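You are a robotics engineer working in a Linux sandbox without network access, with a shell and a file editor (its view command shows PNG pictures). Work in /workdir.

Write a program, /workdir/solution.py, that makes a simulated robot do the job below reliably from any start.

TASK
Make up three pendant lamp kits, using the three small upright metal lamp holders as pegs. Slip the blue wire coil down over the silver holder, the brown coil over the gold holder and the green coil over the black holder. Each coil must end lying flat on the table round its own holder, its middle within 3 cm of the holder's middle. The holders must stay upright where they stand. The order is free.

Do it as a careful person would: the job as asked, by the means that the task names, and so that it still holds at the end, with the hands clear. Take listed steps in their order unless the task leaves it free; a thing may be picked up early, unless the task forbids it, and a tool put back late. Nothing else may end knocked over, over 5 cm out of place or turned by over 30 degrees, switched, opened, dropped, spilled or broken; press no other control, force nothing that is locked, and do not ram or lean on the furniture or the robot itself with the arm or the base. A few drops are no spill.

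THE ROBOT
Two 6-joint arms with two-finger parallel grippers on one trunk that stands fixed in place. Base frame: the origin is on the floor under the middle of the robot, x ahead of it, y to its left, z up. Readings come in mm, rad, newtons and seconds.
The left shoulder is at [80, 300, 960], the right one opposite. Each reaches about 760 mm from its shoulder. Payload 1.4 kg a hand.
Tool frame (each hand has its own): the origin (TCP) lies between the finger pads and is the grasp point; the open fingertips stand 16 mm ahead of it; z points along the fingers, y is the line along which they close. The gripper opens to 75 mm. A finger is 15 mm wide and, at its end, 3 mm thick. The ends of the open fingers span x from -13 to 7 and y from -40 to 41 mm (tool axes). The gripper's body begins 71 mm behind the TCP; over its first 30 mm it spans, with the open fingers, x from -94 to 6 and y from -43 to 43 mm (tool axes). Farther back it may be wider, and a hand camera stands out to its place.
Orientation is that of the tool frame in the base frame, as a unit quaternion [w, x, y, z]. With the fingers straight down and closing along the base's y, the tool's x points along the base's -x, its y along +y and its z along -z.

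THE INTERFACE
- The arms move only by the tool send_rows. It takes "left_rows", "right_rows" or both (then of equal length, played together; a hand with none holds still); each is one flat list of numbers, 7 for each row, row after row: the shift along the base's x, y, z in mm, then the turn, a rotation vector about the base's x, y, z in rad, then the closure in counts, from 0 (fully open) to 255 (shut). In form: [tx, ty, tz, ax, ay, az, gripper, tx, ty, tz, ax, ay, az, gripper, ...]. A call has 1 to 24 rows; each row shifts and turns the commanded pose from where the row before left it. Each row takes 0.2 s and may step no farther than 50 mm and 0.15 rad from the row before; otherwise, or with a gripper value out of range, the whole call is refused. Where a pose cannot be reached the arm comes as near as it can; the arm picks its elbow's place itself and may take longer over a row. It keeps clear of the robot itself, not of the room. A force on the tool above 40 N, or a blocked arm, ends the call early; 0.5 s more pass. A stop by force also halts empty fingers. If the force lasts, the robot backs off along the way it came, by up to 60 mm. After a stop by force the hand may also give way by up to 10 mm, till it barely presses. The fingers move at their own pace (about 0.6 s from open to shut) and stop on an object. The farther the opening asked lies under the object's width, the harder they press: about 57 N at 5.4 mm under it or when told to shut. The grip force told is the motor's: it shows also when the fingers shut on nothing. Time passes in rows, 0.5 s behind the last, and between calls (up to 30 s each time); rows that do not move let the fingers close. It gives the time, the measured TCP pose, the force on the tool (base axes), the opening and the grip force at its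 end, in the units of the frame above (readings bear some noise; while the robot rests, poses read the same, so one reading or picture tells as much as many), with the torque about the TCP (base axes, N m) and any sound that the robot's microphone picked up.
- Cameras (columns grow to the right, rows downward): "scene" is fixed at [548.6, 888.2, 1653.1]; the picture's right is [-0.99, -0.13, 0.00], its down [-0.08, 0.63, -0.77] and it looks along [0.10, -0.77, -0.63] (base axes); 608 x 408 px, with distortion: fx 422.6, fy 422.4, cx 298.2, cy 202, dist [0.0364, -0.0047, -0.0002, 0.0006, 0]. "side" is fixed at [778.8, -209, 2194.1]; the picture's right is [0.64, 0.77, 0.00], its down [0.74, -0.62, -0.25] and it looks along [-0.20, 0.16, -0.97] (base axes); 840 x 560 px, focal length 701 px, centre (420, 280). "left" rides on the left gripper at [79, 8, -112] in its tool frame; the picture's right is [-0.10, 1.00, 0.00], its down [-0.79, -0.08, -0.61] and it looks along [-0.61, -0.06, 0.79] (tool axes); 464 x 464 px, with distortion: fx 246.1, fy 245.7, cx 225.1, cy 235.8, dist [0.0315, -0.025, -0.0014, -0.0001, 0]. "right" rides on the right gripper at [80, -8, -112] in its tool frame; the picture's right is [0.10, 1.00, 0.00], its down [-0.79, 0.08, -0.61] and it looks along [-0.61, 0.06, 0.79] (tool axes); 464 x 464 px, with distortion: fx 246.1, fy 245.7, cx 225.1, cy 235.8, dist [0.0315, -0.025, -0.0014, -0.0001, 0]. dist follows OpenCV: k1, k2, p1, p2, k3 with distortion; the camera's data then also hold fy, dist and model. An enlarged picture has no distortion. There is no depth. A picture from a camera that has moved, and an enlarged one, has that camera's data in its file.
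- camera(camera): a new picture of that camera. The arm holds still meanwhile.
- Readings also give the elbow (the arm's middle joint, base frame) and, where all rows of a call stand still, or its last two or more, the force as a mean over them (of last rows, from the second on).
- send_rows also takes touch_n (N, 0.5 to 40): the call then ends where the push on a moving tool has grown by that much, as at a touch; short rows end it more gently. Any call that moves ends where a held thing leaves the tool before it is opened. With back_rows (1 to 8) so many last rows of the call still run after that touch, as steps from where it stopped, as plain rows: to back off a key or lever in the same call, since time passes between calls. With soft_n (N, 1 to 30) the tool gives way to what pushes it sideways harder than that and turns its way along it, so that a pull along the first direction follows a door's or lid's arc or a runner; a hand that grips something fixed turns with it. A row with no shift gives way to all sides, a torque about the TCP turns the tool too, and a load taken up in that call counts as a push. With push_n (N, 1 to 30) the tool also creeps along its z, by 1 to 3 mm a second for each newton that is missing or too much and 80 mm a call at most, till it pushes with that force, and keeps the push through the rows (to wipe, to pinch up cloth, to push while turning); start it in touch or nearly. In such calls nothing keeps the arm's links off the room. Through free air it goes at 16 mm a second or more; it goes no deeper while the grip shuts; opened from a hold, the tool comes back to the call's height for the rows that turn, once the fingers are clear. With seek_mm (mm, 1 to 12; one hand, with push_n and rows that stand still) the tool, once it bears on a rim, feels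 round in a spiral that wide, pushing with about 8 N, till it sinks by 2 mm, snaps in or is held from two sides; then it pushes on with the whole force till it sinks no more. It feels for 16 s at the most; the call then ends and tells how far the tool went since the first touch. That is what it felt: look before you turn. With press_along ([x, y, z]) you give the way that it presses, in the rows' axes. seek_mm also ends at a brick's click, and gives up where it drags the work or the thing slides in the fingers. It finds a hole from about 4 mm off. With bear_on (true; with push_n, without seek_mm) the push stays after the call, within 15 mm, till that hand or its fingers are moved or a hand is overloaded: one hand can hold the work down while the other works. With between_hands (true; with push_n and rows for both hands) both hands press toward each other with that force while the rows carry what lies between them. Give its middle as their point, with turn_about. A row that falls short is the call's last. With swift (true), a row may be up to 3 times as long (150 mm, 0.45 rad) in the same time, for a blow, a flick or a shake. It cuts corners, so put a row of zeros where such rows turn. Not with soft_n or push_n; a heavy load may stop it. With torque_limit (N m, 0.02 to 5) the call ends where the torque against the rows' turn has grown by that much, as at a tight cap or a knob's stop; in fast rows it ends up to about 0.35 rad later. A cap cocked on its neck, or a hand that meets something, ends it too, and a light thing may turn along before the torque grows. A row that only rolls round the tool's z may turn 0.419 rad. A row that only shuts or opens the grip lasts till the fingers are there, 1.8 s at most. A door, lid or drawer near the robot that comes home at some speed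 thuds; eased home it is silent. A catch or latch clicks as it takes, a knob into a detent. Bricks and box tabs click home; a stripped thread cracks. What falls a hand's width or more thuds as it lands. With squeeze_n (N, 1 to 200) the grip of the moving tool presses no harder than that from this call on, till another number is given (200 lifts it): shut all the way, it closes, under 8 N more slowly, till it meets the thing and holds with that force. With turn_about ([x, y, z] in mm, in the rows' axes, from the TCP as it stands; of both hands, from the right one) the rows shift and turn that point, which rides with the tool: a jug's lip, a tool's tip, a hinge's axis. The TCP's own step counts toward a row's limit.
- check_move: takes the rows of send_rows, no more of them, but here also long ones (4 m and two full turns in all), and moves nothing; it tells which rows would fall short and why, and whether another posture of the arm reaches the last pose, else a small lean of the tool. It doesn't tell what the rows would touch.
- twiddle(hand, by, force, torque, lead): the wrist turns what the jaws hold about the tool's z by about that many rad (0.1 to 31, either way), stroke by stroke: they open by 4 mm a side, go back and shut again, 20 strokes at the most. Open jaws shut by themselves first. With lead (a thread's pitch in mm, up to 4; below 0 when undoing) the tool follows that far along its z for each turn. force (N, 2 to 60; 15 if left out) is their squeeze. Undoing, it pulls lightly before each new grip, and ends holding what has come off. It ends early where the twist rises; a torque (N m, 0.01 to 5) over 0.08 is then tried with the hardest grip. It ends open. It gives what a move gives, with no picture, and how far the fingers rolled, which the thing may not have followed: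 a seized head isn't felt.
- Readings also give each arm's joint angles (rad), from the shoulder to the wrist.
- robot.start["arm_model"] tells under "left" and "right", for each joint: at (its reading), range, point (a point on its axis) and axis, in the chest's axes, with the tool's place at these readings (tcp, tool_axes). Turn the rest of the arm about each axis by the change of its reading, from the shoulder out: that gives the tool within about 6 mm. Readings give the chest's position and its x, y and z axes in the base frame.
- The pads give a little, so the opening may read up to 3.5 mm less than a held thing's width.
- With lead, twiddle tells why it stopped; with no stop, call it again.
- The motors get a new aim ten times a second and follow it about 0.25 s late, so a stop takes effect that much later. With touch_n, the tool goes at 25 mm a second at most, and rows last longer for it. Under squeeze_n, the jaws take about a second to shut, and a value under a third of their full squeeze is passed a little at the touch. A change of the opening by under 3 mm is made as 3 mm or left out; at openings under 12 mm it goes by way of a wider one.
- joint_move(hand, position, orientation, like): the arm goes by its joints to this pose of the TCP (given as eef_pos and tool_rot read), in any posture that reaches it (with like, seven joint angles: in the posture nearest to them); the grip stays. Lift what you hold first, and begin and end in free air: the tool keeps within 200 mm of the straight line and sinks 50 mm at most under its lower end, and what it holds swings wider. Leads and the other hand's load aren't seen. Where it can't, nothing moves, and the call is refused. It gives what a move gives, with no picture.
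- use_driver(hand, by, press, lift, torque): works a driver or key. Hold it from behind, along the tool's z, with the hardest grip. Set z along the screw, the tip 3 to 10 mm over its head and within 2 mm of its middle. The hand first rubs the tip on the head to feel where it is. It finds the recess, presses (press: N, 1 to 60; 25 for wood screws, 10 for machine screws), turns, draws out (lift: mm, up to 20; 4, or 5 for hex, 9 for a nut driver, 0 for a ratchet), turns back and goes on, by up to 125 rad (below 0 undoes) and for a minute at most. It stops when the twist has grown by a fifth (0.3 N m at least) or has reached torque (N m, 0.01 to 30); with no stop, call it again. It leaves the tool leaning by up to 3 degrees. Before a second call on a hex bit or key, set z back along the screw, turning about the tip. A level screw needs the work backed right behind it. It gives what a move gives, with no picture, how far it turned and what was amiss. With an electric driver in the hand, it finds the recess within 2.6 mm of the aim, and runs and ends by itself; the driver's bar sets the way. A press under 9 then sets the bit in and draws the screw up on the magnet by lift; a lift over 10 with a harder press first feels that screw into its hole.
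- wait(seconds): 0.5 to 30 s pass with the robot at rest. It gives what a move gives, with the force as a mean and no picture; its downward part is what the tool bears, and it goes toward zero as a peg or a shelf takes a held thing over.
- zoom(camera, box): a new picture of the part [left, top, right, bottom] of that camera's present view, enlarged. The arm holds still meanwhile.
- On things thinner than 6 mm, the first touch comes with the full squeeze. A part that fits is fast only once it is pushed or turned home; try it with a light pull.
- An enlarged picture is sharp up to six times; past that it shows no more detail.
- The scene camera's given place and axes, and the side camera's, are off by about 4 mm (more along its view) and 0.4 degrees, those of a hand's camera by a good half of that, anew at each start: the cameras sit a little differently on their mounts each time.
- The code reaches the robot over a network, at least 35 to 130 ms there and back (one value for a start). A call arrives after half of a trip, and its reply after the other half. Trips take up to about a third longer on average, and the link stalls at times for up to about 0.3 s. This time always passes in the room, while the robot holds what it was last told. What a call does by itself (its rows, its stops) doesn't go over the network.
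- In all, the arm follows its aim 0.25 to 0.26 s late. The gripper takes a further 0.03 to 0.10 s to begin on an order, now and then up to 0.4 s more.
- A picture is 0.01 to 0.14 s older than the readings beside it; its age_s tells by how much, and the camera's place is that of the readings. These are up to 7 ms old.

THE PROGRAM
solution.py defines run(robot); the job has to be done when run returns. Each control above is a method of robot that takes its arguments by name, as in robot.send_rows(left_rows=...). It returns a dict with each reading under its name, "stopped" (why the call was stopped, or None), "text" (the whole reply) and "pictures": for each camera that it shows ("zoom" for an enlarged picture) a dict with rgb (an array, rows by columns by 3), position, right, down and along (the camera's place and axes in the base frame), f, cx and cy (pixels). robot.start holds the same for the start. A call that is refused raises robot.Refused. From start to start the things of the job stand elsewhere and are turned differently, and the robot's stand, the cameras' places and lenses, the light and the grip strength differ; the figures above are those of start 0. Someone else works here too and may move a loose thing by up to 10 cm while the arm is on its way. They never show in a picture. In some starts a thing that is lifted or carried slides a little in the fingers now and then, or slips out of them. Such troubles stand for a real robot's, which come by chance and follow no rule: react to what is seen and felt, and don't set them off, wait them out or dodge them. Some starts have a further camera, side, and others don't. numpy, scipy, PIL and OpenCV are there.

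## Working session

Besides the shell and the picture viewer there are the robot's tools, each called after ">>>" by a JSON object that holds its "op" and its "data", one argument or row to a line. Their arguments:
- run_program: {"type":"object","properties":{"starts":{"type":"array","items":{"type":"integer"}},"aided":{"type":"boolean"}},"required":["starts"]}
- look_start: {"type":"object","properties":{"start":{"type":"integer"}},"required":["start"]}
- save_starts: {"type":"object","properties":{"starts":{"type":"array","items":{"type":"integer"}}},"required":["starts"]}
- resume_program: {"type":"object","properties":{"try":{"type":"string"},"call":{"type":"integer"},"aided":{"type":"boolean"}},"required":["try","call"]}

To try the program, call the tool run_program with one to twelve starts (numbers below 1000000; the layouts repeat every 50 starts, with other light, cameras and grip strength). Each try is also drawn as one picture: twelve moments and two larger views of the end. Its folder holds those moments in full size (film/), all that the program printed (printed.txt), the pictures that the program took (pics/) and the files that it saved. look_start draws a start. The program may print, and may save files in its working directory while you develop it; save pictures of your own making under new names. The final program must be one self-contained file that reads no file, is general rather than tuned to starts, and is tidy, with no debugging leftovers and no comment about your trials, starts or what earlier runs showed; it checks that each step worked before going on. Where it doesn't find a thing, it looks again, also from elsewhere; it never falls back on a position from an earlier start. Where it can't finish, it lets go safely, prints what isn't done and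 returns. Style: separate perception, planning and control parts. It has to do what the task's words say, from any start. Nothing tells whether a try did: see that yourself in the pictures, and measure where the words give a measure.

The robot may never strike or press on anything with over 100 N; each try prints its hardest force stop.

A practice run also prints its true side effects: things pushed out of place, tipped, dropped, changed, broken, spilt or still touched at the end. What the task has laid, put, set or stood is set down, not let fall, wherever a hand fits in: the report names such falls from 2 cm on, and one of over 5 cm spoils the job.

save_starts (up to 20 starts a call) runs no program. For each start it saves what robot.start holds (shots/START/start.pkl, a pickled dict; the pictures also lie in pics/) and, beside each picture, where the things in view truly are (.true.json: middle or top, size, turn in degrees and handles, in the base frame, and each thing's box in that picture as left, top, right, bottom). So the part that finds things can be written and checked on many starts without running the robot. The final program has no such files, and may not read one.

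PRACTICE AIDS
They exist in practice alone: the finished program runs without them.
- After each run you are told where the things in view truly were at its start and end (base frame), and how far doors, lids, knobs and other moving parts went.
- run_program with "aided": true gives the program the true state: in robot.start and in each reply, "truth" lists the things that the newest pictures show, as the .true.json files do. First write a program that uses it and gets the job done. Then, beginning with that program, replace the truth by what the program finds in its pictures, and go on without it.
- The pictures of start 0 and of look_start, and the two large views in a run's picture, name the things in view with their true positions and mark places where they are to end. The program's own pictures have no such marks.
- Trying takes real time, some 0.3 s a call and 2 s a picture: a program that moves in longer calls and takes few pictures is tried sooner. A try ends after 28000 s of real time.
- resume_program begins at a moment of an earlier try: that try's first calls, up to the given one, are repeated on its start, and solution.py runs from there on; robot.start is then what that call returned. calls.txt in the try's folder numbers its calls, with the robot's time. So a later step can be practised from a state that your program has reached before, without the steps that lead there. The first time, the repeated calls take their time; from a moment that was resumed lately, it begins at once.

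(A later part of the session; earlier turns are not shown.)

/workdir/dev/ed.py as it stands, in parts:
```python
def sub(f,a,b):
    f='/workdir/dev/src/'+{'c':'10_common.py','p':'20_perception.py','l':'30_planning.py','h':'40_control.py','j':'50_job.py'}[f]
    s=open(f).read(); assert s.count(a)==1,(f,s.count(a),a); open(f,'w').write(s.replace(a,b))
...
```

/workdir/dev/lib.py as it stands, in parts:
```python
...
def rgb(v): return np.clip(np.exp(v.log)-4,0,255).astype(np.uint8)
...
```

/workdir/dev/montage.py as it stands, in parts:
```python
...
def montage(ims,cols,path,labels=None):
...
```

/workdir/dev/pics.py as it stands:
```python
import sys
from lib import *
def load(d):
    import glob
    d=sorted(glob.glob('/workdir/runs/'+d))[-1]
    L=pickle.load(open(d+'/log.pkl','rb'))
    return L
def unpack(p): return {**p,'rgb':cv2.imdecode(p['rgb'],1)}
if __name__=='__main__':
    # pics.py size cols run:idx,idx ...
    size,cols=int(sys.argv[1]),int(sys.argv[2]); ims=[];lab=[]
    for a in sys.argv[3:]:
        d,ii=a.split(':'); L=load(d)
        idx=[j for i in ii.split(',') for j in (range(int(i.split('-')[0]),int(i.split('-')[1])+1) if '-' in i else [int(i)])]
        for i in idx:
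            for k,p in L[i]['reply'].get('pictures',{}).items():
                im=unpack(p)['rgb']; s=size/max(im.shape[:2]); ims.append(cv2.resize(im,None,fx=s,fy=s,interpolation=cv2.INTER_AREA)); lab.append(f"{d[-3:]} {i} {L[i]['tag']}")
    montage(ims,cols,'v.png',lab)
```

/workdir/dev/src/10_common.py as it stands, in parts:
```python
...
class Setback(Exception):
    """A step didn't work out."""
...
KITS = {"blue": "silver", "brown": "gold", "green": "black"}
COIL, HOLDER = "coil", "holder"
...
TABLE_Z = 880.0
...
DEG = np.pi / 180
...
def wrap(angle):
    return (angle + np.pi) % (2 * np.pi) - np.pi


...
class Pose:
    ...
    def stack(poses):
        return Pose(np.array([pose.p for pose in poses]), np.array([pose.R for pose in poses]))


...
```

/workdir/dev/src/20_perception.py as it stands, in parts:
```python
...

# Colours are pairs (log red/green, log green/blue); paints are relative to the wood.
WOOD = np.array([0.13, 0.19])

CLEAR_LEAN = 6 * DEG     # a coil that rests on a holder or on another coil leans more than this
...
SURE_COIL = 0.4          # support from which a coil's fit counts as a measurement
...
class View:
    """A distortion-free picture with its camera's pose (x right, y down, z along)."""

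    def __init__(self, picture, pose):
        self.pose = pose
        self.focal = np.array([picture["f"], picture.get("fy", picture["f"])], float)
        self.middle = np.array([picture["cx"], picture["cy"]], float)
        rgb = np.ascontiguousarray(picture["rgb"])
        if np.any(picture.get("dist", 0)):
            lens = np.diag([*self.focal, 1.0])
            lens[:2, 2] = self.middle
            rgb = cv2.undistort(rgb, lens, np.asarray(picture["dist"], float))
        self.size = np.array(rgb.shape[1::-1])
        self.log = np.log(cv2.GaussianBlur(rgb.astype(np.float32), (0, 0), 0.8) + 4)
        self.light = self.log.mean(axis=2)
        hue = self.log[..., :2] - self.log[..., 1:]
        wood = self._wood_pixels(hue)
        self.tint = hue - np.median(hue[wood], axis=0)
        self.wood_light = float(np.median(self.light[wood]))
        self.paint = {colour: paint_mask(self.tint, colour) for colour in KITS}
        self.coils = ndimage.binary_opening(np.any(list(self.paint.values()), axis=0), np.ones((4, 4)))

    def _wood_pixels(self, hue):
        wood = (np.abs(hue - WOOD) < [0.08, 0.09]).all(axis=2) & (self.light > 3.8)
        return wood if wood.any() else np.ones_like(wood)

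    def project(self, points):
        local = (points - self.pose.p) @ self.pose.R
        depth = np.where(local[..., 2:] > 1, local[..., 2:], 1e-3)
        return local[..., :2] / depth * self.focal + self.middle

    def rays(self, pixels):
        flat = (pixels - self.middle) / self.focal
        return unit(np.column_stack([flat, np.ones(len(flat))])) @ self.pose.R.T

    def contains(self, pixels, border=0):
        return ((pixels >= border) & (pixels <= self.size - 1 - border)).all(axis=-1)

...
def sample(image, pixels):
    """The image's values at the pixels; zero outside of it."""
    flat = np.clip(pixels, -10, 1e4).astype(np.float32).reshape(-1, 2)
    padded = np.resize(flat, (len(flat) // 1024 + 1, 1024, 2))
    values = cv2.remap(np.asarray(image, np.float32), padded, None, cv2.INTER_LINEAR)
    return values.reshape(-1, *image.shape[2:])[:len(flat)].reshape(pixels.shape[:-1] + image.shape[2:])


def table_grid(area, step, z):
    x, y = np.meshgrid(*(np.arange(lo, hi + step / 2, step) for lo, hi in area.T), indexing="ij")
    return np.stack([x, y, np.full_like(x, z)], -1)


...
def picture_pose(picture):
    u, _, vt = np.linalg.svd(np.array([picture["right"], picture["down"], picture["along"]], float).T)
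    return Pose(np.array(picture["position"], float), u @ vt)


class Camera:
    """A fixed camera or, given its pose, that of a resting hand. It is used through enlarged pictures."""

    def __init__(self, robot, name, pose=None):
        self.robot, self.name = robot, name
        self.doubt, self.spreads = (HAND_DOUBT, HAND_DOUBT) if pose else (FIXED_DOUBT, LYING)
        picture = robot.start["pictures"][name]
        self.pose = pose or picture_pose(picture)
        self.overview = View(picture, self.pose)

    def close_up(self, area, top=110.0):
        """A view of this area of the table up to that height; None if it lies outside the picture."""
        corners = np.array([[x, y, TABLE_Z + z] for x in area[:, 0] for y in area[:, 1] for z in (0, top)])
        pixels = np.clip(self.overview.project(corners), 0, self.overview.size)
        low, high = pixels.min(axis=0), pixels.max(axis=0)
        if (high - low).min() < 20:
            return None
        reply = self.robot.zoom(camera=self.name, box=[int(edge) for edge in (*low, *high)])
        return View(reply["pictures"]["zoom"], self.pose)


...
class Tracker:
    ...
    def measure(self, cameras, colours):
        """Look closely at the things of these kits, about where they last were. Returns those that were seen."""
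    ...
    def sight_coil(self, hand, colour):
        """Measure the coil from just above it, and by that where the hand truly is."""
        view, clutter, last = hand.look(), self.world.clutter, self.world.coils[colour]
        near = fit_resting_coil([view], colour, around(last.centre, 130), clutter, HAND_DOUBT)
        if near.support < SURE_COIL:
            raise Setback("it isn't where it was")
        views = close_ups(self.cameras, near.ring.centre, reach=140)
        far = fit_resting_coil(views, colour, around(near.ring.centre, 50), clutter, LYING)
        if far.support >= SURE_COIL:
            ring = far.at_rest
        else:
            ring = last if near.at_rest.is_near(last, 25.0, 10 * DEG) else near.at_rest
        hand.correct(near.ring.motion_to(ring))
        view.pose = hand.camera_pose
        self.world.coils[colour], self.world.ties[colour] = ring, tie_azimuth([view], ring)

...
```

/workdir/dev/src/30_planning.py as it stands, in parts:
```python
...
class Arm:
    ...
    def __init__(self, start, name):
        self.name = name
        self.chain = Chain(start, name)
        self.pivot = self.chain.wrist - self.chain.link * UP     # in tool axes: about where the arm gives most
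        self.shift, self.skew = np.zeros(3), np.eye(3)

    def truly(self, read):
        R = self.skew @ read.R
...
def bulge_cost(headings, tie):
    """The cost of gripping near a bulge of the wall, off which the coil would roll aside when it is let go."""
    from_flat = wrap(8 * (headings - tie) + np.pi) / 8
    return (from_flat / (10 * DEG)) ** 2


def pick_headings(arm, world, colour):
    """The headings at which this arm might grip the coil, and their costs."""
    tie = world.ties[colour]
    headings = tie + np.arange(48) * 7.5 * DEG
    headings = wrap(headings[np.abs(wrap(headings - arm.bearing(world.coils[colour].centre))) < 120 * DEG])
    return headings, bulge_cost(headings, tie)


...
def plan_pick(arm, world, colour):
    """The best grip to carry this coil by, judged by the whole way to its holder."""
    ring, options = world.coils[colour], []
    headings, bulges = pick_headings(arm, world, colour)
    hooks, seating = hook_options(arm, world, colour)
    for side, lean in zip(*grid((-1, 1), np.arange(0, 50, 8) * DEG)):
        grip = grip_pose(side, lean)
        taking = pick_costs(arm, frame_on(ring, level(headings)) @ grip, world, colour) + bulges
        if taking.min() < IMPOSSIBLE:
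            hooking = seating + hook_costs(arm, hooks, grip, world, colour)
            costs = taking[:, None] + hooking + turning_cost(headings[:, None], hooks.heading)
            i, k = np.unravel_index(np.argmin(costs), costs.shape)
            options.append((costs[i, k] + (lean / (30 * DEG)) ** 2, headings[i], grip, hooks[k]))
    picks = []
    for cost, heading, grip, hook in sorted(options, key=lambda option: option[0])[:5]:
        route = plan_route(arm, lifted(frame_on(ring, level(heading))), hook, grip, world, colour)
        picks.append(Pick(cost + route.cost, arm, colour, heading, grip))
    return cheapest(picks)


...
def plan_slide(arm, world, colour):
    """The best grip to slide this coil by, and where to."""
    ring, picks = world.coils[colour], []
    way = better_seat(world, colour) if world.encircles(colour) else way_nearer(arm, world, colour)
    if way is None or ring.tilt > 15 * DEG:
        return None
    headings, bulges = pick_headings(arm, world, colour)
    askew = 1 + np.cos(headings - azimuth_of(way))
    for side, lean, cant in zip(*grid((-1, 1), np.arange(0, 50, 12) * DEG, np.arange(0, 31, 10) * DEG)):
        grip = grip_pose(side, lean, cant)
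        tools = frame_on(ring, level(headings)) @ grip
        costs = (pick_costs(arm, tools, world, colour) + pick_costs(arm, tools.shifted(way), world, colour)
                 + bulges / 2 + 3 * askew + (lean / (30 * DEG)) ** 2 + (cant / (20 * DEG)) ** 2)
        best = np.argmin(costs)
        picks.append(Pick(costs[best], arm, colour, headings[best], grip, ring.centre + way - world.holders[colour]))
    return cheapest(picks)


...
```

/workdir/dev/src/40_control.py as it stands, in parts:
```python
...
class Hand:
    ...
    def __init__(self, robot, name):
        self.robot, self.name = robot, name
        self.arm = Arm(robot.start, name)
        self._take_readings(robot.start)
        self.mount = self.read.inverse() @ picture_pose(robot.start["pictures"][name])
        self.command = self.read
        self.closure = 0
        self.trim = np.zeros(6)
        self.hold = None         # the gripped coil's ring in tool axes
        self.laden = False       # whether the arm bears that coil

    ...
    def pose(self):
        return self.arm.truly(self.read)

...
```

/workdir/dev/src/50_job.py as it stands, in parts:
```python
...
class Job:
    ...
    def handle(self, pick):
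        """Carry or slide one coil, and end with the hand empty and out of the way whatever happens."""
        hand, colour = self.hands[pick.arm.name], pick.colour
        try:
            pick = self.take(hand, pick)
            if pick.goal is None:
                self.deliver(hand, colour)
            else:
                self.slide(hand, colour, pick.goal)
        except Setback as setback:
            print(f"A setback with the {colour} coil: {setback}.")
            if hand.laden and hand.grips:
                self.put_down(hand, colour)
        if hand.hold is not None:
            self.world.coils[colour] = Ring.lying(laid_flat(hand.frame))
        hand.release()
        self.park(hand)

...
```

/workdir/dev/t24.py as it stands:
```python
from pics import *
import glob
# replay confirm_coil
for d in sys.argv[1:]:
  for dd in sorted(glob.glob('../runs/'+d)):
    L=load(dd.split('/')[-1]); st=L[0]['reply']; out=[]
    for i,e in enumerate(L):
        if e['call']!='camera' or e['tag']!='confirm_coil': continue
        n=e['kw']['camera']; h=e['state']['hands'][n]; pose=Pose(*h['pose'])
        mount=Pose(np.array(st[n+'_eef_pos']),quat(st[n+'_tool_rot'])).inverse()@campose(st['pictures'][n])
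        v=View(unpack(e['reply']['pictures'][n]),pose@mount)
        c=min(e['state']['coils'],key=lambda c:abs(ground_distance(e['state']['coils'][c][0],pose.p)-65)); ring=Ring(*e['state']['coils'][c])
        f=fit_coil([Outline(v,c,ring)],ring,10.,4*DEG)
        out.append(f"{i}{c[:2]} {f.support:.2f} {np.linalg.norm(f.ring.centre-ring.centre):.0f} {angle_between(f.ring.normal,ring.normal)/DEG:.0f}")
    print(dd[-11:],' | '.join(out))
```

>>> {"op": "save_starts", "data": {
  "starts": [400,401,402,403,404,405,406,407,408,409,410,411,412,413,414,415,416,417,418,419]
}}

```text
shots/400: start.pkl, pics/000_scene.true.json, pics/000_right.true.json, pics/000_left.true.json, pics/000_side.true.json
shots/401: start.pkl, pics/000_scene.true.json, pics/000_right.true.json, pics/000_left.true.json, pics/000_side.true.json
shots/402: start.pkl, pics/000_scene.true.json, pics/000_right.true.json, pics/000_left.true.json, pics/000_side.true.json
shots/403: start.pkl, pics/000_scene.true.json, pics/000_right.true.json, pics/000_left.true.json, pics/000_side.true.json
shots/404: start.pkl, pics/000_scene.true.json, pics/000_right.true.json, pics/000_left.true.json, pics/000_side.true.json
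shots/405: start.pkl, pics/000_scene.true.json, pics/000_right.true.json, pics/000_left.true.json, pics/000_side.true.json
shots/406: start.pkl, pics/000_scene.true.json, pics/000_right.true.json, pics/000_left.true.json, pics/000_side.true.json
shots/407: start.pkl, pics/000_scene.true.json, pics/000_right.true.json, pics/000_left.true.json, pics/000_side.true.json
shots/408: start.pkl, pics/000_scene.true.json, pics/000_right.true.json, pics/000_left.true.json, pics/000_side.true.json
shots/409: start.pkl, pics/000_scene.true.json, pics/000_right.true.json, pics/000_left.true.json, pics/000_side.true.json
shots/410: start.pkl, pics/000_scene.true.json, pics/000_right.true.json, pics/000_left.true.json, pics/000_side.true.json
shots/411: start.pkl, pics/000_scene.true.json, pics/000_right.true.json, pics/000_left.true.json, pics/000_side.true.json
shots/412: start.pkl, pics/000_scene.true.json, pics/000_right.true.json, pics/000_left.true.json, pics/000_side.true.json
shots/413: start.pkl, pics/000_scene.true.json, pics/000_right.true.json, pics/000_left.true.json, pics/000_side.true.json
shots/414: start.pkl, pics/000_scene.true.json, pics/000_right.true.json, pics/000_left.true.json, pics/000_side.true.json
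shots/415: start.pkl, pics/000_scene.true.json, pics/000_right.true.json, pics/000_left.true.json, pics/000_side.true.json
shots/416: start.pkl, pics/000_scene.true.json, pics/000_right.true.json, pics/000_left.true.json, pics/000_side.true.json
shots/417: start.pkl, pics/000_scene.true.json, pics/000_right.true.json, pics/000_left.true.json, pics/000_side.true.json
shots/418: start.pkl, pics/000_scene.true.json, pics/000_right.true.json, pics/000_left.true.json, pics/000_side.true.json
shots/419: start.pkl, pics/000_scene.true.json, pics/000_right.true.json, pics/000_left.true.json, pics/000_side.true.json
```

```bash
cd /workdir/dev; cat > t36.py <<'E'
from pics import *
import glob
rows=[]
for d in sorted(glob.glob('/workdir/shots/*'),key=lambda s:int(s.split('/')[-1])):
    st=pickle.load(open(d+'/start.pkl','rb')); n=int(d.split('/')[-1])
    for cam,p in st['pictures'].items():
        v=View(p,picture_pose(p))
        px=np.stack(np.meshgrid(np.arange(8,v.size[0]-8,3.),np.arange(8,v.size[1]-8,3.)),-1).reshape(-1,2)
        r=v.rays(px); t=(TABLE_Z-v.pose.p[2])/r[:,2]; q=v.pose.p+r*t[:,None]
        k=(t>0)&(q[:,0]>390)&(q[:,0]<800)&(np.abs(q[:,1])<450)
        px=px[k]
        hue=v.log[...,:2]-v.log[...,1:]
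        H=sample(hue,px); l=sample(v.light,px)
        k2=(l>np.percentile(l,50))&(l<np.percentile(l,80))
        rows.append((n,cam,*np.median(H[k2],axis=0),np.median(l[k2]),len(px),p['rgb']))
print(len(rows), {c:sum(r[1]==c for r in rows) for c in('scene','side','left','right')})
for cams in (('scene',),('side',),('left','right')):
    a=np.array([r[2:6] for r in rows if r[1] in cams])
    print(cams); print(np.percentile(a,[0,2,10,50,90,98,100],axis=0).T)
    med=np.median(a,axis=0)
    out=sorted([r for r in rows if r[1] in cams],key=lambda r:-np.hypot(*(np.array(r[2:4])-med[:2])))[:10]
    print([(r[0],r[1],round(r[2],2),round(r[3],2),round(r[4],2)) for r in out])
    dk=sorted([r for r in rows if r[1] in cams],key=lambda r:r[4])
    print('dark',[(r[0],r[1],round(r[4],2)) for r in dk[:3]],'bright',[(r[0],r[1],round(r[4],2)) for r in dk[-3:]])
ims=out[:8]+dk[:2]+dk[-2:]
montage([cv2.resize(r[6],(280,280),interpolation=cv2.INTER_AREA) for r in ims],4,'v.png',[f'{r[0]} {r[1]}' for r in ims])
E
python3 t36.py 2>&1 | sed 's/np.float32//g; s/np.float64//g'
```

```text
480 {'scene': 120, 'side': 120, 'left': 120, 'right': 120}
('scene',)
[[   0.05    0.08    0.1     0.12    0.16    0.17    0.19]
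 [   0.14    0.15    0.17    0.19    0.21    0.24    0.25]
 [   4.75    4.78    4.85    4.95    5.02    5.1     5.22]
 [2075.   2190.04 2269.7  2918.5  4702.9  5269.7  5851.  ]]
[(209, 'scene', (0.05), (0.14), (5.07)), (402, 'scene', (0.18), (0.25), (4.93)), (311, 'scene', (0.16), (0.25), (4.93)), (206, 'scene', (0.19), (0.2), (4.9)), (319, 'scene', (0.18), (0.22), (4.91)), (255, 'scene', (0.07), (0.16), (4.89)), (11, 'scene', (0.16), (0.23), (5.0)), (257, 'scene', (0.09), (0.15), (4.92)), (406, 'scene', (0.08), (0.15), (4.9)), (351, 'scene', (0.16), (0.23), (5.04))]
dark [(352, 'scene', (4.75)), (411, 'scene', (4.77)), (315, 'scene', (4.78))] bright [(310, 'scene', (5.12)), (416, 'scene', (5.17)), (316, 'scene', (5.22))]
('side',)
[[   -0.02     0.07     0.09     0.12     0.16     0.19     0.2 ]
 [    0.11     0.14     0.16     0.18     0.21     0.24     0.25]
 [    4.59     4.77     4.87     4.96     5.05     5.15     5.31]
 [ 3391.    4535.76  5474.1   6970.5   9637.6  10929.42 11210.  ]]
[(252, 'side', (-0.02), (0.11), (5.03)), (311, 'side', (0.2), (0.24), (4.89)), (363, 'side', (0.19), (0.24), (4.7)), (419, 'side', (0.18), (0.24), (4.88)), (262, 'side', (0.19), (0.21), (4.99)), (313, 'side', (0.14), (0.25), (4.77)), (364, 'side', (0.07), (0.13), (4.99)), (317, 'side', (0.07), (0.14), (5.11)), (253, 'side', (0.17), (0.22), (4.87)), (202, 'side', (0.18), (0.2), (5.06))]
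dark [(415, 'side', (4.59)), (363, 'side', (4.7)), (313, 'side', (4.77))] bright [(315, 'side', (5.18)), (216, 'side', (5.19)), (351, 'side', (5.31))]
('left', 'right')
[[  -0.08   -0.      0.02    0.06    0.1     0.13    0.2 ]
 [   0.      0.01    0.04    0.08    0.11    0.17    0.2 ]
 [   3.67    3.81    3.99    4.2     4.44    4.87    5.03]
 [2520.   2553.9  5660.5  5853.   5981.2  6305.66 6335.  ]]
[(254, 'left', (0.2), (0.17), (3.95)), (417, 'right', (-0.08), (0.01), (3.99)), (309, 'right', (0.13), (0.2), (4.86)), (208, 'left', (-0.07), (0.01), (4.2)), (309, 'left', (0.19), (0.13), (4.62)), (304, 'right', (-0.05), (0.0), (4.31)), (209, 'right', (0.12), (0.19), (4.97)), (406, 'right', (-0.04), (0.0), (3.99)), (259, 'left', (0.1), (0.19), (4.51)), (409, 'left', (0.11), (0.18), (4.59))]
dark [(402, 'left', (3.67)), (362, 'left', (3.71)), (406, 'left', (3.72))] bright [(409, 'right', (4.94)), (209, 'right', (4.97)), (359, 'right', (5.03))]
```

View /workdir/dev/v.png

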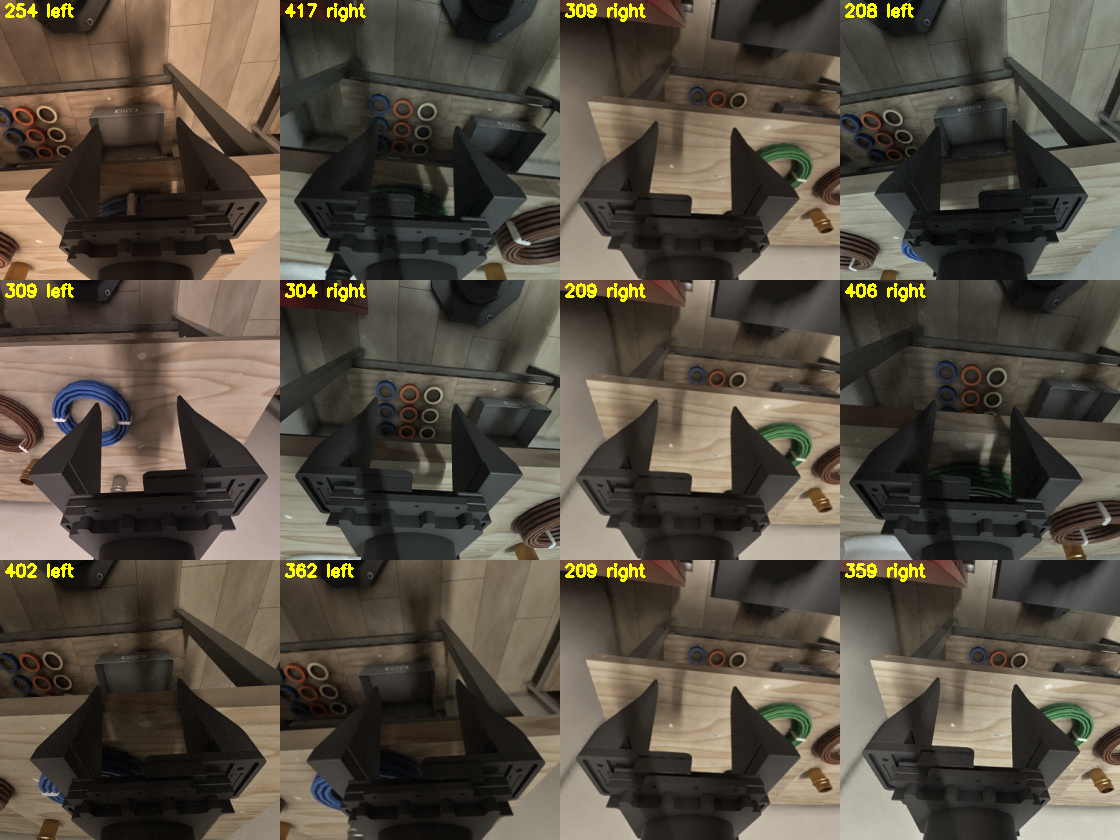

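```bash
cd /workdir/dev; cp -r src src_v2b; grep -n "View(" src/*.py t23.py t24.py t33.py | cut -c1-160; cat ed.py; cat build.sh; cat > t37.py <<'E'
from pics import *
import glob
from multiprocessing import Pool
def est(p,lo=75,hi=95,xm=620):
    v=View(p,picture_pose(p))
    g=table_grid(np.array([[390,-450],[xm,450.]]),4.,TABLE_Z).reshape(-1,3)
    px=v.project(g); px=px[v.contains(px,10)]
    if len(px)<50: return np.array([np.nan]*3)
    hue=v.log[...,:2]-v.log[...,1:]
    H=sample(hue,px); l=sample(v.light,px)
    k2=(l>=np.percentile(l,lo))&(l<=np.percentile(l,hi))
    return np.array([*np.median(H[k2],axis=0),np.median(l[k2])])
def one(d):
    L=pickle.load(open(d,'rb')); out={}
    st={k:est(unpack(p)) for k,p in L[0]['reply']['pictures'].items()}
    for i,e in enumerate(L[1:]):
        if e['call']=='camera' and e['tag']=='sight_coil':
            cam=e['kw']['camera']; out.setdefault(cam,[]).append(est(unpack(e['reply']['pictures'][cam]),60,85)-st[cam])
    return d.split('/')[-2],st,out
if __name__=='__main__':
    with Pool(2) as P: R=P.map(one,sorted(glob.glob('/workdir/runs/01[013]*/log.pkl')))
    for d,st,o in R:
        print(d,' | '.join(f"{c[:2]} {st[c]} d {np.median(o[c],axis=0)}" for c in('left','right') if c in o))
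E
python3 t37.py
```

```text
src/20_perception.py:408:        self.overview = View(picture, self.pose)
src/20_perception.py:418:        return View(reply["pictures"]["zoom"], self.pose)
src/40_control.py:66:        return View(self.robot.camera(camera=self.name)["pictures"][self.name], self.camera_pose)
t23.py:9:    clutter=Clutter([View(unpack(e['reply']['pictures']['zoom']),Pose(*s1['cams'][e['kw']['camera']])) for e in sv],[Ring(*r) for r in s1['coils'].valu
t23.py:15:            views=[View(unpack(x['reply']['pictures']['zoom']),Pose(*x['state']['cams'][x['kw']['camera']])) for x in es]
t24.py:11:        v=View(unpack(e['reply']['pictures'][n]),pose@mount)
t33.py:15:        v=View(unpack(e['reply']['pictures'][n]),pose@mount); g=first.moved(pose)
def sub(f,a,b):
    f='/workdir/dev/src/'+{'c':'10_common.py','p':'20_perception.py','l':'30_planning.py','h':'40_control.py','j':'50_job.py'}[f]
    s=open(f).read(); assert s.count(a)==1,(f,s.count(a),a); open(f,'w').write(s.replace(a,b))
def between(f,a,b,new):
    f='/workdir/dev/src/'+{'c':'10_common.py','p':'20_perception.py','l':'30_planning.py','h':'40_control.py','j':'50_job.py'}[f]
    s=open(f).read(); assert s.count(a)==1,(f,s.count(a),a); i=s.index(a); j=s.index(b,i+1) if b else len(s); open(f,'w').write(s[:i]+new+s[j:])
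#!/bin/bash
# build.sh [dev [hidden cameras]] : concatenates the sources into solution.py
cd /workdir/dev
cat src/*.py > ../solution.py
if [ "$1" = dev ]; then echo "HIDE='$2'.split()" >> ../solution.py; cat tracing.py >> ../solution.py; [ -n "$3" ] && cat $3 >> ../solution.py; fi
python3 -c "import ast;ast.parse(open('../solution.py').read())" && wc -l ../solution.py
010_start55 le [0.12 0.15 4.75] d [ 0.01  0.01 -0.06] | ri [0.1  0.14 4.97] d [ 0.02  0.02 -0.27]
010_start56 le [0.11 0.16 4.83] d [ 0.01  0.   -0.01] | ri [0.06 0.07 4.36] d [0.01 0.04 0.11]
010_start57 le [0.12 0.18 4.91] d [-0.01 -0.03 -0.96] | ri [0.13 0.2  5.  ] d [-0.   -0.   -0.04]
010_start59 le [0.12 0.18 4.97] d [ 0.01  0.01 -0.06] | ri [0.06 0.15 5.07] d [ 0.01  0.02 -0.22]
010_start60 le [0.1  0.13 4.7 ] d [-0.03 -0.07 -0.83] | ri [0.11 0.18 4.53] d [-0.    0.    0.56]
010_start63 le [0.15 0.19 4.94] d [ 0.02  0.03 -0.02] | ri [0.25 0.23 4.36] d [-0.02 -0.01  0.68]
011_start51 le [0.08 0.1  4.63] d [0.   0.03 0.33] | ri [0.07 0.14 5.09] d [-0.01 -0.01 -0.08]
011_start54 le [0.15 0.19 4.87] d [ 0.02  0.02 -0.49] | ri [0.09 0.13 4.93] d [-0.   -0.01  0.16]
011_start57 le [0.12 0.18 4.91] d [-0.01 -0.03 -0.94] | ri [0.13 0.2  5.  ] d [ 0.01  0.   -0.21]
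011_start58 le [0.1  0.16 4.89] d [ 0.01  0.01 -0.09] | ri [0.08 0.17 4.46] d [0.06 0.02 0.4 ]
011_start61 le [0.1  0.17 4.99] d [ 0.01 -0.02 -0.8 ] | ri [0.08 0.07 4.68] d [0.07 0.12 0.4 ]
011_start62 le [0.12 0.18 5.03] d [ 0.02  0.03 -0.31] | ri [0.16 0.18 4.42] d [-0.01  0.03  0.53]
011_start63 le [0.15 0.19 4.94] d [ 0.02  0.03 -0.04] | ri [0.25 0.23 4.36] d [-0.    0.01  0.47]
011_start64 le [0.1  0.16 5.05] d [ 0.01  0.01 -0.01] | ri [0.15 0.2  4.61] d [0.01 0.02 0.07]
013_start100 le [0.07 0.09 4.47] d [0.07 0.13 0.48] | ri [0.03 0.06 4.45] d [0.08 0.13 0.42]
013_start101 le [0.14 0.17 4.47] d [0.01 0.04 0.08] | ri [0.14 0.21 5.05] d [ 0.   -0.01 -0.05]
013_start104 le [0.13 0.18 5.09] d [ 0.01  0.02 -0.72] | ri [0.14 0.2  4.83] d [-0.   -0.   -0.03]
013_start105 le [-0.14  0.04  4.8 ] d [0.01 0.02 0.23] | ri [0.15 0.21 4.91] d [ 0.01  0.02 -0.3 ]
013_start107 le [0.16 0.19 5.03] d [ 0.01  0.02 -0.62] | ri [0.09 0.14 5.09] d [ 0.01  0.01 -0.1 ]
013_start109 le [0.12 0.19 4.99] d [ 0.01  0.   -0.5 ] | ri [0.11 0.18 5.03] d [ 0.02  0.03 -0.19]
013_start110 le [0.13 0.18 4.8 ] d [-0.03 -0.09 -0.98] | ri [0.15 0.19 4.47] d [-0.    0.02  0.52]
013_start111 le [0.1  0.16 5.01] d [ 0.02  0.02 -0.23] | ri [0.13 0.17 4.41] d [0.01 0.04 0.36]
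013_start112 le [0.13 0.22 4.96] d [ 0.02  0.02 -0.13] | ri [0.23 0.23 4.43] d [-0.01  0.02  0.44]
013_start114 le [0.09 0.14 4.84] d [ 0.02  0.02 -0.02] | ri [0.1  0.18 4.76] d [0.01 0.02 0.12]
013_start115 le [0.09 0.15 4.95] d [ 0.01  0.02 -0.12] | ri [0.11 0.17 4.63] d [0.02 0.02 0.22]
013_start116 le [0.14 0.2  4.95] d [0.01 0.01 0.09] | ri [0.11 0.22 4.37] d [0.06 0.02 0.45]
```

```bash
cd /workdir/dev; cat > t37.py <<'E'
from pics import *
import glob,os
from multiprocessing import Pool
def samples(p,xm,x0=390):
    v=View(p,picture_pose(p))
    g=table_grid(np.array([[x0,-450],[xm,450.]]),4.,TABLE_Z).reshape(-1,3)
    px=v.project(g); px=px[v.contains(px,10)]
    hue=v.log[...,:2]-v.log[...,1:]
    return sample(hue,px),sample(v.light,px)
def est(p,lo=75,hi=95,xm=620,drop=None):
    H,l=samples(p,xm)
    if len(l)<50: return np.array([np.nan]*3)
    k2=(l>=np.percentile(l,lo))&(l<=np.percentile(l,hi)) if drop is None else l>np.percentile(l,hi)-drop
    return np.array([*np.median(H[k2],axis=0),np.median(l[k2])])
def one(d):
    L=pickle.load(open(d,'rb')); out={}
    for i,e in enumerate(L[1:]):
        if e['call']=='camera' and e['tag']=='sight_coil':
            cam=e['kw']['camera']; out.setdefault(cam,[]).append(est(unpack(e['reply']['pictures'][cam]),80,95,700))
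    return d.split('/')[-2],{k:unpack(p) for k,p in L[0]['reply']['pictures'].items()},out
if __name__=='__main__':
    if not os.path.exists('w2.pkl'):
        with Pool(2) as P: pickle.dump(P.map(one,sorted(glob.glob('/workdir/runs/0*/log.pkl'))),open('w2.pkl','wb'))
    R=pickle.load(open('w2.pkl','rb'))
    for kw in (dict(),dict(lo=88,hi=98),dict(lo=85,hi=98,xm=750),dict(lo=80,hi=98,xm=850),dict(hi=97,drop=.3),dict(hi=97,drop=.4,xm=750),dict(hi=97,drop=.5,xm=850)):
        D=[(d[-3:]+c[0],np.median(o[c],axis=0)-est(st[c],**kw)) for d,st,o in R for c in o]
        a=np.array([x[1] for x in D]); m=np.median(a,axis=0); e=np.abs(a-m)[:,:2].max(axis=1)
        print(kw,len(a),m,a.std(axis=0),[(D[i][0],a[i,:2]) for i in np.argsort(-e)[:4]])
E
python3 t37.py
```

```text
multiprocessing.pool.RemoteTraceback: 
"""
Traceback (most recent call last):
  File "/workdir/dev/t37.py", line 18, in one
    if e['call']=='camera' and e['tag']=='sight_coil':
       ~^^^^^^^^
TypeError: tuple indices must be integers or slices, not str
"""

The above exception was the direct cause of the following exception:

Traceback (most recent call last):
  File "/workdir/dev/t37.py", line 23, in <module>
    with Pool(2) as P: pickle.dump(P.map(one,sorted(glob.glob('/workdir/runs/0*/log.pkl'))),open('w2.pkl','wb'))
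                                   ~~~~~^^^^^^^^^^^^^^^^^^^^^^^^^^^^^^^^^^^^^^^^^^^^^^^^^^^
TypeError: tuple indices must be integers or slices, not str
```

```bash
cd /workdir/dev; rm -f w2.pkl; sed -i "s#/workdir/runs/0\*/log.pkl'))#/workdir/runs/01*/log.pkl')+glob.glob('/workdir/runs/00[89]*/log.pkl'))#" t37.py; python3 t37.py 2>&1 | tail -20
```

```text
{} 76 [0.   0.01 0.14] [0.03 0.03 0.27] [('t19l', array([0.09, 0.14], dtype=float32)), ('rt6r', array([0.07, 0.12], dtype=float32)), ('100r', array([0.07, 0.12], dtype=float32)), ('100l', array([0.07, 0.12], dtype=float32))]
{'lo': 88, 'hi': 98} 76 [ 0.    0.01 -0.02] [0.02 0.02 0.14] [('t19l', array([0.07, 0.11], dtype=float32)), ('110r', array([-0.04, -0.03], dtype=float32)), ('rt2l', array([0.04, 0.03], dtype=float32)), ('t60r', array([-0.03, -0.02], dtype=float32))]
{'lo': 85, 'hi': 98, 'xm': 750} 76 [ 0.01  0.01 -0.05] [0.01 0.01 0.11] [('110l', array([0.05, 0.03], dtype=float32)), ('110r', array([-0.03, -0.02], dtype=float32)), ('t19l', array([0.04, 0.03], dtype=float32)), ('t60l', array([0.04, 0.03], dtype=float32))]
{'lo': 80, 'hi': 98, 'xm': 850} 76 [ 0.    0.   -0.03] [0.01 0.01 0.1 ] [('115r', array([0.03, 0.05], dtype=float32)), ('110l', array([0.04, 0.03], dtype=float32)), ('110r', array([-0.03, -0.02], dtype=float32)), ('t19l', array([0.03, 0.02], dtype=float32))]
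{'hi': 97, 'drop': 0.3} 76 [ 0.    0.01 -0.03] [0.01 0.01 0.11] [('110r', array([-0.03, -0.02], dtype=float32)), ('t19l', array([0.04, 0.03], dtype=float32)), ('110l', array([0.04, 0.02], dtype=float32)), ('t60r', array([-0.03, -0.02], dtype=float32))]
{'hi': 97, 'drop': 0.4, 'xm': 750} 76 [ 0.    0.01 -0.03] [0.01 0.01 0.1 ] [('110l', array([0.04, 0.03], dtype=float32)), ('t19l', array([0.04, 0.03], dtype=float32)), ('110r', array([-0.03, -0.02], dtype=float32)), ('t60r', array([-0.02, -0.02], dtype=float32))]
{'hi': 97, 'drop': 0.5, 'xm': 850} 76 [ 0.    0.   -0.02] [0.01 0.01 0.1 ] [('115r', array([0.04, 0.07], dtype=float32)), ('t55l', array([0.03, 0.05], dtype=float32)), ('110l', array([0.04, 0.03], dtype=float32)), ('110r', array([-0.03, -0.02], dtype=float32))]
```

```bash
cd /workdir/dev; cat > e1.py <<'E'
from ed import *
sub('p','''# Colours are pairs (log red/green, log green/blue); paints are relative to the wood.
WOOD = np.array([0.13, 0.19])
''','''# Hues are pairs (log red/green, log green/blue); tints are hues relative to the wood's.
WOOD = np.log([172.0, 151.0, 125.0])     # each camera is balanced to show the table in this colour
''')
sub('p','''    """A distortion-free picture with its camera's pose (x right, y down, z along)."""

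    def __init__(self, picture, pose):''','''    """A balanced, distortion-free picture with its camera's pose (x right, y down, z along)."""

    def __init__(self, picture, pose, gains=1.0):''')
sub('p','''        self.log = np.log(cv2.GaussianBlur(rgb.astype(np.float32), (0, 0), 0.8) + 4)
''','''        self.log = np.log(cv2.GaussianBlur(np.float32(rgb * gains), (0, 0), 0.8) + 4)
''')
sub('p','''        wood = (np.abs(hue - WOOD) < [0.08, 0.09]).all(axis=2) & (self.light > 3.8)
''','''        wood = (np.abs(hue + np.diff(WOOD)) < [0.08, 0.09]).all(axis=2) & (self.light > WOOD.mean() - 1.2)
''')
sub('p','''class Camera:
''','''def white_balance(picture):
    """The gains for a camera's channels, from the well-lit wood on the near part of the table."""
    view = View(picture, picture_pose(picture))
    pixels = view.project(table_grid(np.array([[390.0, -450.0], [620.0, 450.0]]), 4.0, TABLE_Z))
    pixels = pixels[view.contains(pixels, 10)]
    if not len(pixels):
        return 1.0
    light = sample(view.light, pixels)
    return np.exp(WOOD - np.median(sample(view.log, pixels[light > np.percentile(light, 97) - 0.3]), axis=0))


class Camera:
''')
sub('p','''        self.overview = View(picture, self.pose)
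''','''        self.gains = white_balance(picture)
        self.overview = View(picture, self.pose)
''')
sub('p','''View(reply["pictures"]["zoom"], self.pose)''','''View(reply["pictures"]["zoom"], self.pose, self.gains)''')
sub('h','''        self.command = self.read
        self.closure = 0
''','''        self.gains = white_balance(robot.start["pictures"][name])
        self.command = self.read
        self.closure = 0
''')
sub('h','''["pictures"][self.name], self.camera_pose)''','''["pictures"][self.name], self.camera_pose, self.gains)''')
sub('p','''        """Measure the coil from just above it, and by that where the hand truly is."""''','''        """Measure the coil from just above it, and by that where the hand truly is; failing that, from afar."""''')
sub('p','''        if near.support < SURE_COIL:
            raise Setback("it isn't where it was")
''','''        if near.support < SURE_COIL:
            if (COIL, colour) in self.measure(self.cameras, [colour]):
                return
            raise Setback("it isn't where it was")
''')
sub('l','''        self.shift, self.skew = np.zeros(3), np.eye(3)
''','''        self.shift, self.skew = np.zeros(3), np.eye(3)
        self.failed_headings = {colour: [] for colour in KITS}
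''')
sub('l','''    """The headings at which this arm might grip the coil, and their costs."""''','''    """The headings at which this arm might grip the coil, and their costs. Those that have failed cost more."""''')
sub('l','''    return headings, bulge_cost(headings, tie)
''','''    failures = np.exp(-(wrap(headings[:, None] - arm.failed_headings[colour]) / (20 * DEG)) ** 2).sum(axis=1)
    return headings, bulge_cost(headings, tie) + failures
''')
sub('l','''    headings, bulges = pick_headings(arm, world, colour)
    hooks''','''    headings, gripping = pick_headings(arm, world, colour)
    hooks''')
sub('l','''world, colour) + bulges
''','''world, colour) + gripping
''')
sub('l','''    headings, bulges = pick_headings(arm, world, colour)
    askew''','''    headings, gripping = pick_headings(arm, world, colour)
    askew''')
sub('l','+ bulges / 2','+ gripping / 2')
sub('j','''            print(f"A setback with the {colour} coil: {setback}.")
''','''            print(f"A setback with the {colour} coil: {setback}.")
            pick.arm.failed_headings[colour].append(pick.heading)
''')
E
python3 e1.py; cat > t38.py <<'E'
from pics import *
import glob
rows=[]
for d in sorted(glob.glob('/workdir/shots/*'),key=lambda s:int(s.split('/')[-1])):
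    st=pickle.load(open(d+'/start.pkl','rb')); n=int(d.split('/')[-1])
    for cam,p in st['pictures'].items():
        g=white_balance(p); v=View(p,picture_pose(p),g)
        px=v.project(table_grid(np.array([[390,-450],[800,450.]]),4.,TABLE_Z)); px=px[v.contains(px,10)]
        hue=v.log[...,:2]-v.log[...,1:]
        H=sample(hue,px); l=sample(v.light,px)
        lo,hi=(40,70) if cam in('scene','side') else (80,95)
        k2=(l>np.percentile(l,lo))&(l<np.percentile(l,hi))
        rows.append((n,cam,*np.median(H[k2],axis=0),np.median(l[k2]),*np.median((hue-v.tint).reshape(-1,2),axis=0),v.wood_light,*g))
for cams in (('scene',),('side',),('left','right')):
    R=[r for r in rows if r[1] in cams]; a=np.array([r[2:] for r in R])
    print(cams); print(np.percentile(a,[0,2,10,50,90,98,100],axis=0).T)
    e=np.abs(a[:,:2]-[.13,.19]).max(axis=1); print([(R[i][:2],a[i,:3]) for i in np.argsort(-e)[:4]])
E
python3 t38.py
```

```text
('scene',)
[[0.13 0.13 0.13 0.14 0.14 0.16 0.24]
 [0.19 0.19 0.19 0.2  0.21 0.26 0.35]
 [4.5  4.8  4.91 4.95 4.96 4.97 4.97]
 [0.09 0.1  0.11 0.11 0.12 0.12 0.17]
 [0.13 0.14 0.16 0.17 0.18 0.19 0.25]
 [4.66 4.82 4.88 4.93 4.96 4.98 4.99]
 [0.75 0.8  0.94 1.04 1.15 1.22 1.25]
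 [0.68 0.82 0.92 1.04 1.12 1.23 1.29]
 [0.58 0.81 0.93 1.03 1.13 1.23 1.33]]
[((10, 'scene'), array([0.24, 0.35, 4.55])), ((356, 'scene'), array([0.23, 0.34, 4.5 ])), ((257, 'scene'), array([0.16, 0.28, 4.79])), ((201, 'scene'), array([0.15, 0.22, 4.81]))]
('side',)
[[0.13 0.13 0.13 0.14 0.14 0.15 0.23]
 [0.19 0.19 0.19 0.2  0.21 0.22 0.35]
 [4.56 4.62 4.87 4.92 4.95 4.96 4.97]
 [0.07 0.08 0.08 0.11 0.12 0.13 0.16]
 [0.12 0.12 0.12 0.16 0.18 0.19 0.25]
 [4.71 4.87 4.92 4.97 5.02 5.03 5.05]
 [0.73 0.84 0.95 1.03 1.13 1.24 1.54]
 [0.71 0.83 0.93 1.02 1.11 1.23 1.5 ]
 [0.64 0.81 0.9  1.01 1.12 1.22 1.49]]
[((357, 'side'), array([0.23, 0.35, 4.56])), ((313, 'side'), array([0.2 , 0.32, 4.58])), ((13, 'side'), array([0.15, 0.22, 4.78])), ((400, 'side'), array([0.15, 0.21, 4.82]))]
('left', 'right')
[[0.03 0.09 0.11 0.13 0.14 0.14 0.14]
 [0.09 0.15 0.18 0.19 0.2  0.26 0.28]
 [4.66 4.79 4.93 4.99 5.04 5.25 5.36]
 [0.07 0.11 0.12 0.13 0.15 0.16 0.18]
 [0.15 0.18 0.19 0.2  0.21 0.25 0.26]
 [4.23 4.29 4.34 4.6  4.72 4.85 4.91]
 [0.67 0.81 0.87 0.99 1.18 1.39 1.73]
 [0.59 0.81 0.86 0.96 1.14 1.39 1.65]
 [0.54 0.77 0.84 0.94 1.13 1.37 1.49]]
[((200, 'right'), array([0.03, 0.28, 5.11])), ((416, 'left'), array([0.08, 0.09, 4.66])), ((216, 'left'), array([0.1, 0.1, 4.8])), ((19, 'left'), array([0.14, 0.28, 5.03]))]
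```

```bash
cd /workdir/dev; sed -i "s/for kw in (.*/for kw in (dict(hi=97,drop=.3),dict(hi=97,drop=.6),dict(hi=97,drop=.7),dict(hi=97,drop=.6,xm=750),dict(hi=97,drop=.7,xm=750),dict(hi=98,drop=.7,xm=700),dict(hi=98,drop=.8,xm=700)):/" t37.py; python3 t37.py; python3 - <<'E'
from ed import *
sub('p','np.percentile(light, 97) - 0.3','np.percentile(light, 97) - 0.7')
sub('p','[620.0, 450.0]]), 4.0, TABLE_Z))','[700.0, 450.0]]), 4.0, TABLE_Z))')
E
python3 t38.py
```

```text
{'hi': 97, 'drop': 0.3} 76 [ 0.    0.01 -0.03] [0.01 0.01 0.11] [('110r', array([-0.03, -0.02], dtype=float32)), ('t19l', array([0.04, 0.03], dtype=float32)), ('110l', array([0.04, 0.02], dtype=float32)), ('t60r', array([-0.03, -0.02], dtype=float32))]
{'hi': 97, 'drop': 0.6} 76 [0.   0.01 0.02] [0.02 0.02 0.15] [('t19l', array([0.08, 0.13], dtype=float32)), ('rt3r', array([0.03, 0.08], dtype=float32)), ('100r', array([0.03, 0.08], dtype=float32)), ('100l', array([0.04, 0.06], dtype=float32))]
{'hi': 97, 'drop': 0.7} 76 [0.01 0.01 0.05] [0.02 0.02 0.2 ] [('t19l', array([0.08, 0.13], dtype=float32)), ('100l', array([0.06, 0.11], dtype=float32)), ('rt6r', array([0.04, 0.09], dtype=float32)), ('rt3r', array([0.03, 0.08], dtype=float32))]
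{'hi': 97, 'drop': 0.6, 'xm': 750} 76 [ 0.    0.01 -0.01] [0.01 0.01 0.1 ] [('t19l', array([0.04, 0.03], dtype=float32)), ('110r', array([-0.03, -0.02], dtype=float32)), ('110l', array([0.04, 0.03], dtype=float32)), ('100l', array([0.03, 0.04], dtype=float32))]
{'hi': 97, 'drop': 0.7, 'xm': 750} 76 [0.01 0.01 0.01] [0.01 0.02 0.14] [('100l', array([0.05, 0.09], dtype=float32)), ('t19l', array([0.04, 0.04], dtype=float32)), ('110r', array([-0.03, -0.02], dtype=float32)), ('115r', array([0.03, 0.04], dtype=float32))]
{'hi': 98, 'drop': 0.7, 'xm': 700} 76 [0.   0.01 0.03] [0.01 0.02 0.16] [('100l', array([0.06, 0.12], dtype=float32)), ('rt6r', array([0.02, 0.05], dtype=float32)), ('t19l', array([0.05, 0.04], dtype=float32)), ('110r', array([-0.04, -0.02], dtype=float32))]
{'hi': 98, 'drop': 0.8, 'xm': 700} 76 [0.01 0.01 0.09] [0.02 0.03 0.22] [('100l', array([0.06, 0.11], dtype=float32)), ('rt6r', array([0.06, 0.11], dtype=float32)), ('t58r', array([0.06, 0.1 ], dtype=float32)), ('t58r', array([0.05, 0.1 ], dtype=float32))]
('scene',)
[[0.13 0.13 0.13 0.13 0.14 0.14 0.14]
 [0.19 0.19 0.19 0.19 0.2  0.2  0.21]
 [4.92 4.95 4.96 4.97 4.99 5.   5.  ]
 [0.1  0.1  0.11 0.11 0.12 0.12 0.12]
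 [0.15 0.16 0.17 0.17 0.18 0.18 0.18]
 [4.86 4.88 4.9  4.94 4.97 4.99 5.02]
 [0.81 0.91 0.99 1.07 1.17 1.24 1.27]
 [0.84 0.91 0.98 1.07 1.17 1.25 1.33]
 [0.86 0.9  0.98 1.07 1.17 1.26 1.37]]
[((201, 'scene'), array([0.14, 0.21, 4.94])), ((217, 'scene'), array([0.14, 0.2 , 4.96])), ((5, 'scene'), array([0.13, 0.2 , 4.97])), ((257, 'scene'), array([0.13, 0.2 , 4.95]))]
('side',)
[[0.12 0.13 0.13 0.13 0.14 0.14 0.15]
 [0.19 0.19 0.19 0.2  0.2  0.21 0.21]
 [4.61 4.79 4.92 4.95 4.98 4.98 4.99]
 [0.07 0.07 0.08 0.11 0.12 0.12 0.13]
 [0.11 0.12 0.12 0.17 0.18 0.19 0.19]
 [4.62 4.93 4.95 4.99 5.04 5.06 5.08]
 [0.75 0.87 0.98 1.06 1.14 1.26 1.58]
 [0.74 0.86 0.98 1.06 1.14 1.25 1.54]
 [0.73 0.84 0.96 1.05 1.16 1.24 1.54]]
[((357, 'side'), array([0.15, 0.21, 4.92])), ((8, 'side'), array([0.14, 0.21, 4.92])), ((258, 'side'), array([0.14, 0.21, 4.92])), ((350, 'side'), array([0.14, 0.21, 4.95]))]
('left', 'right')
[[-0.01  0.01  0.08  0.12  0.14  0.27  0.31]
 [ 0.11  0.14  0.17  0.19  0.26  0.45  0.54]
 [ 4.74  4.91  4.98  5.05  5.28  5.4   5.42]
 [ 0.06  0.07  0.09  0.13  0.15  0.19  0.2 ]
 [ 0.11  0.15  0.18  0.2   0.24  0.26  0.27]
 [ 4.08  4.3   4.36  4.64  4.77  4.89  4.98]
 [ 0.79  0.82  0.89  1.06  1.55  1.87  2.15]
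 [ 0.78  0.82  0.88  1.04  1.56  1.83  1.89]
 [ 0.75  0.8   0.86  0.99  1.49  1.67  1.71]]
[((350, 'left'), array([0.3 , 0.54, 5.24])), ((400, 'left'), array([0.31, 0.51, 5.22])), ((300, 'left'), array([0.27, 0.51, 5.19])), ((200, 'left'), array([0.28, 0.48, 5.18]))]
```

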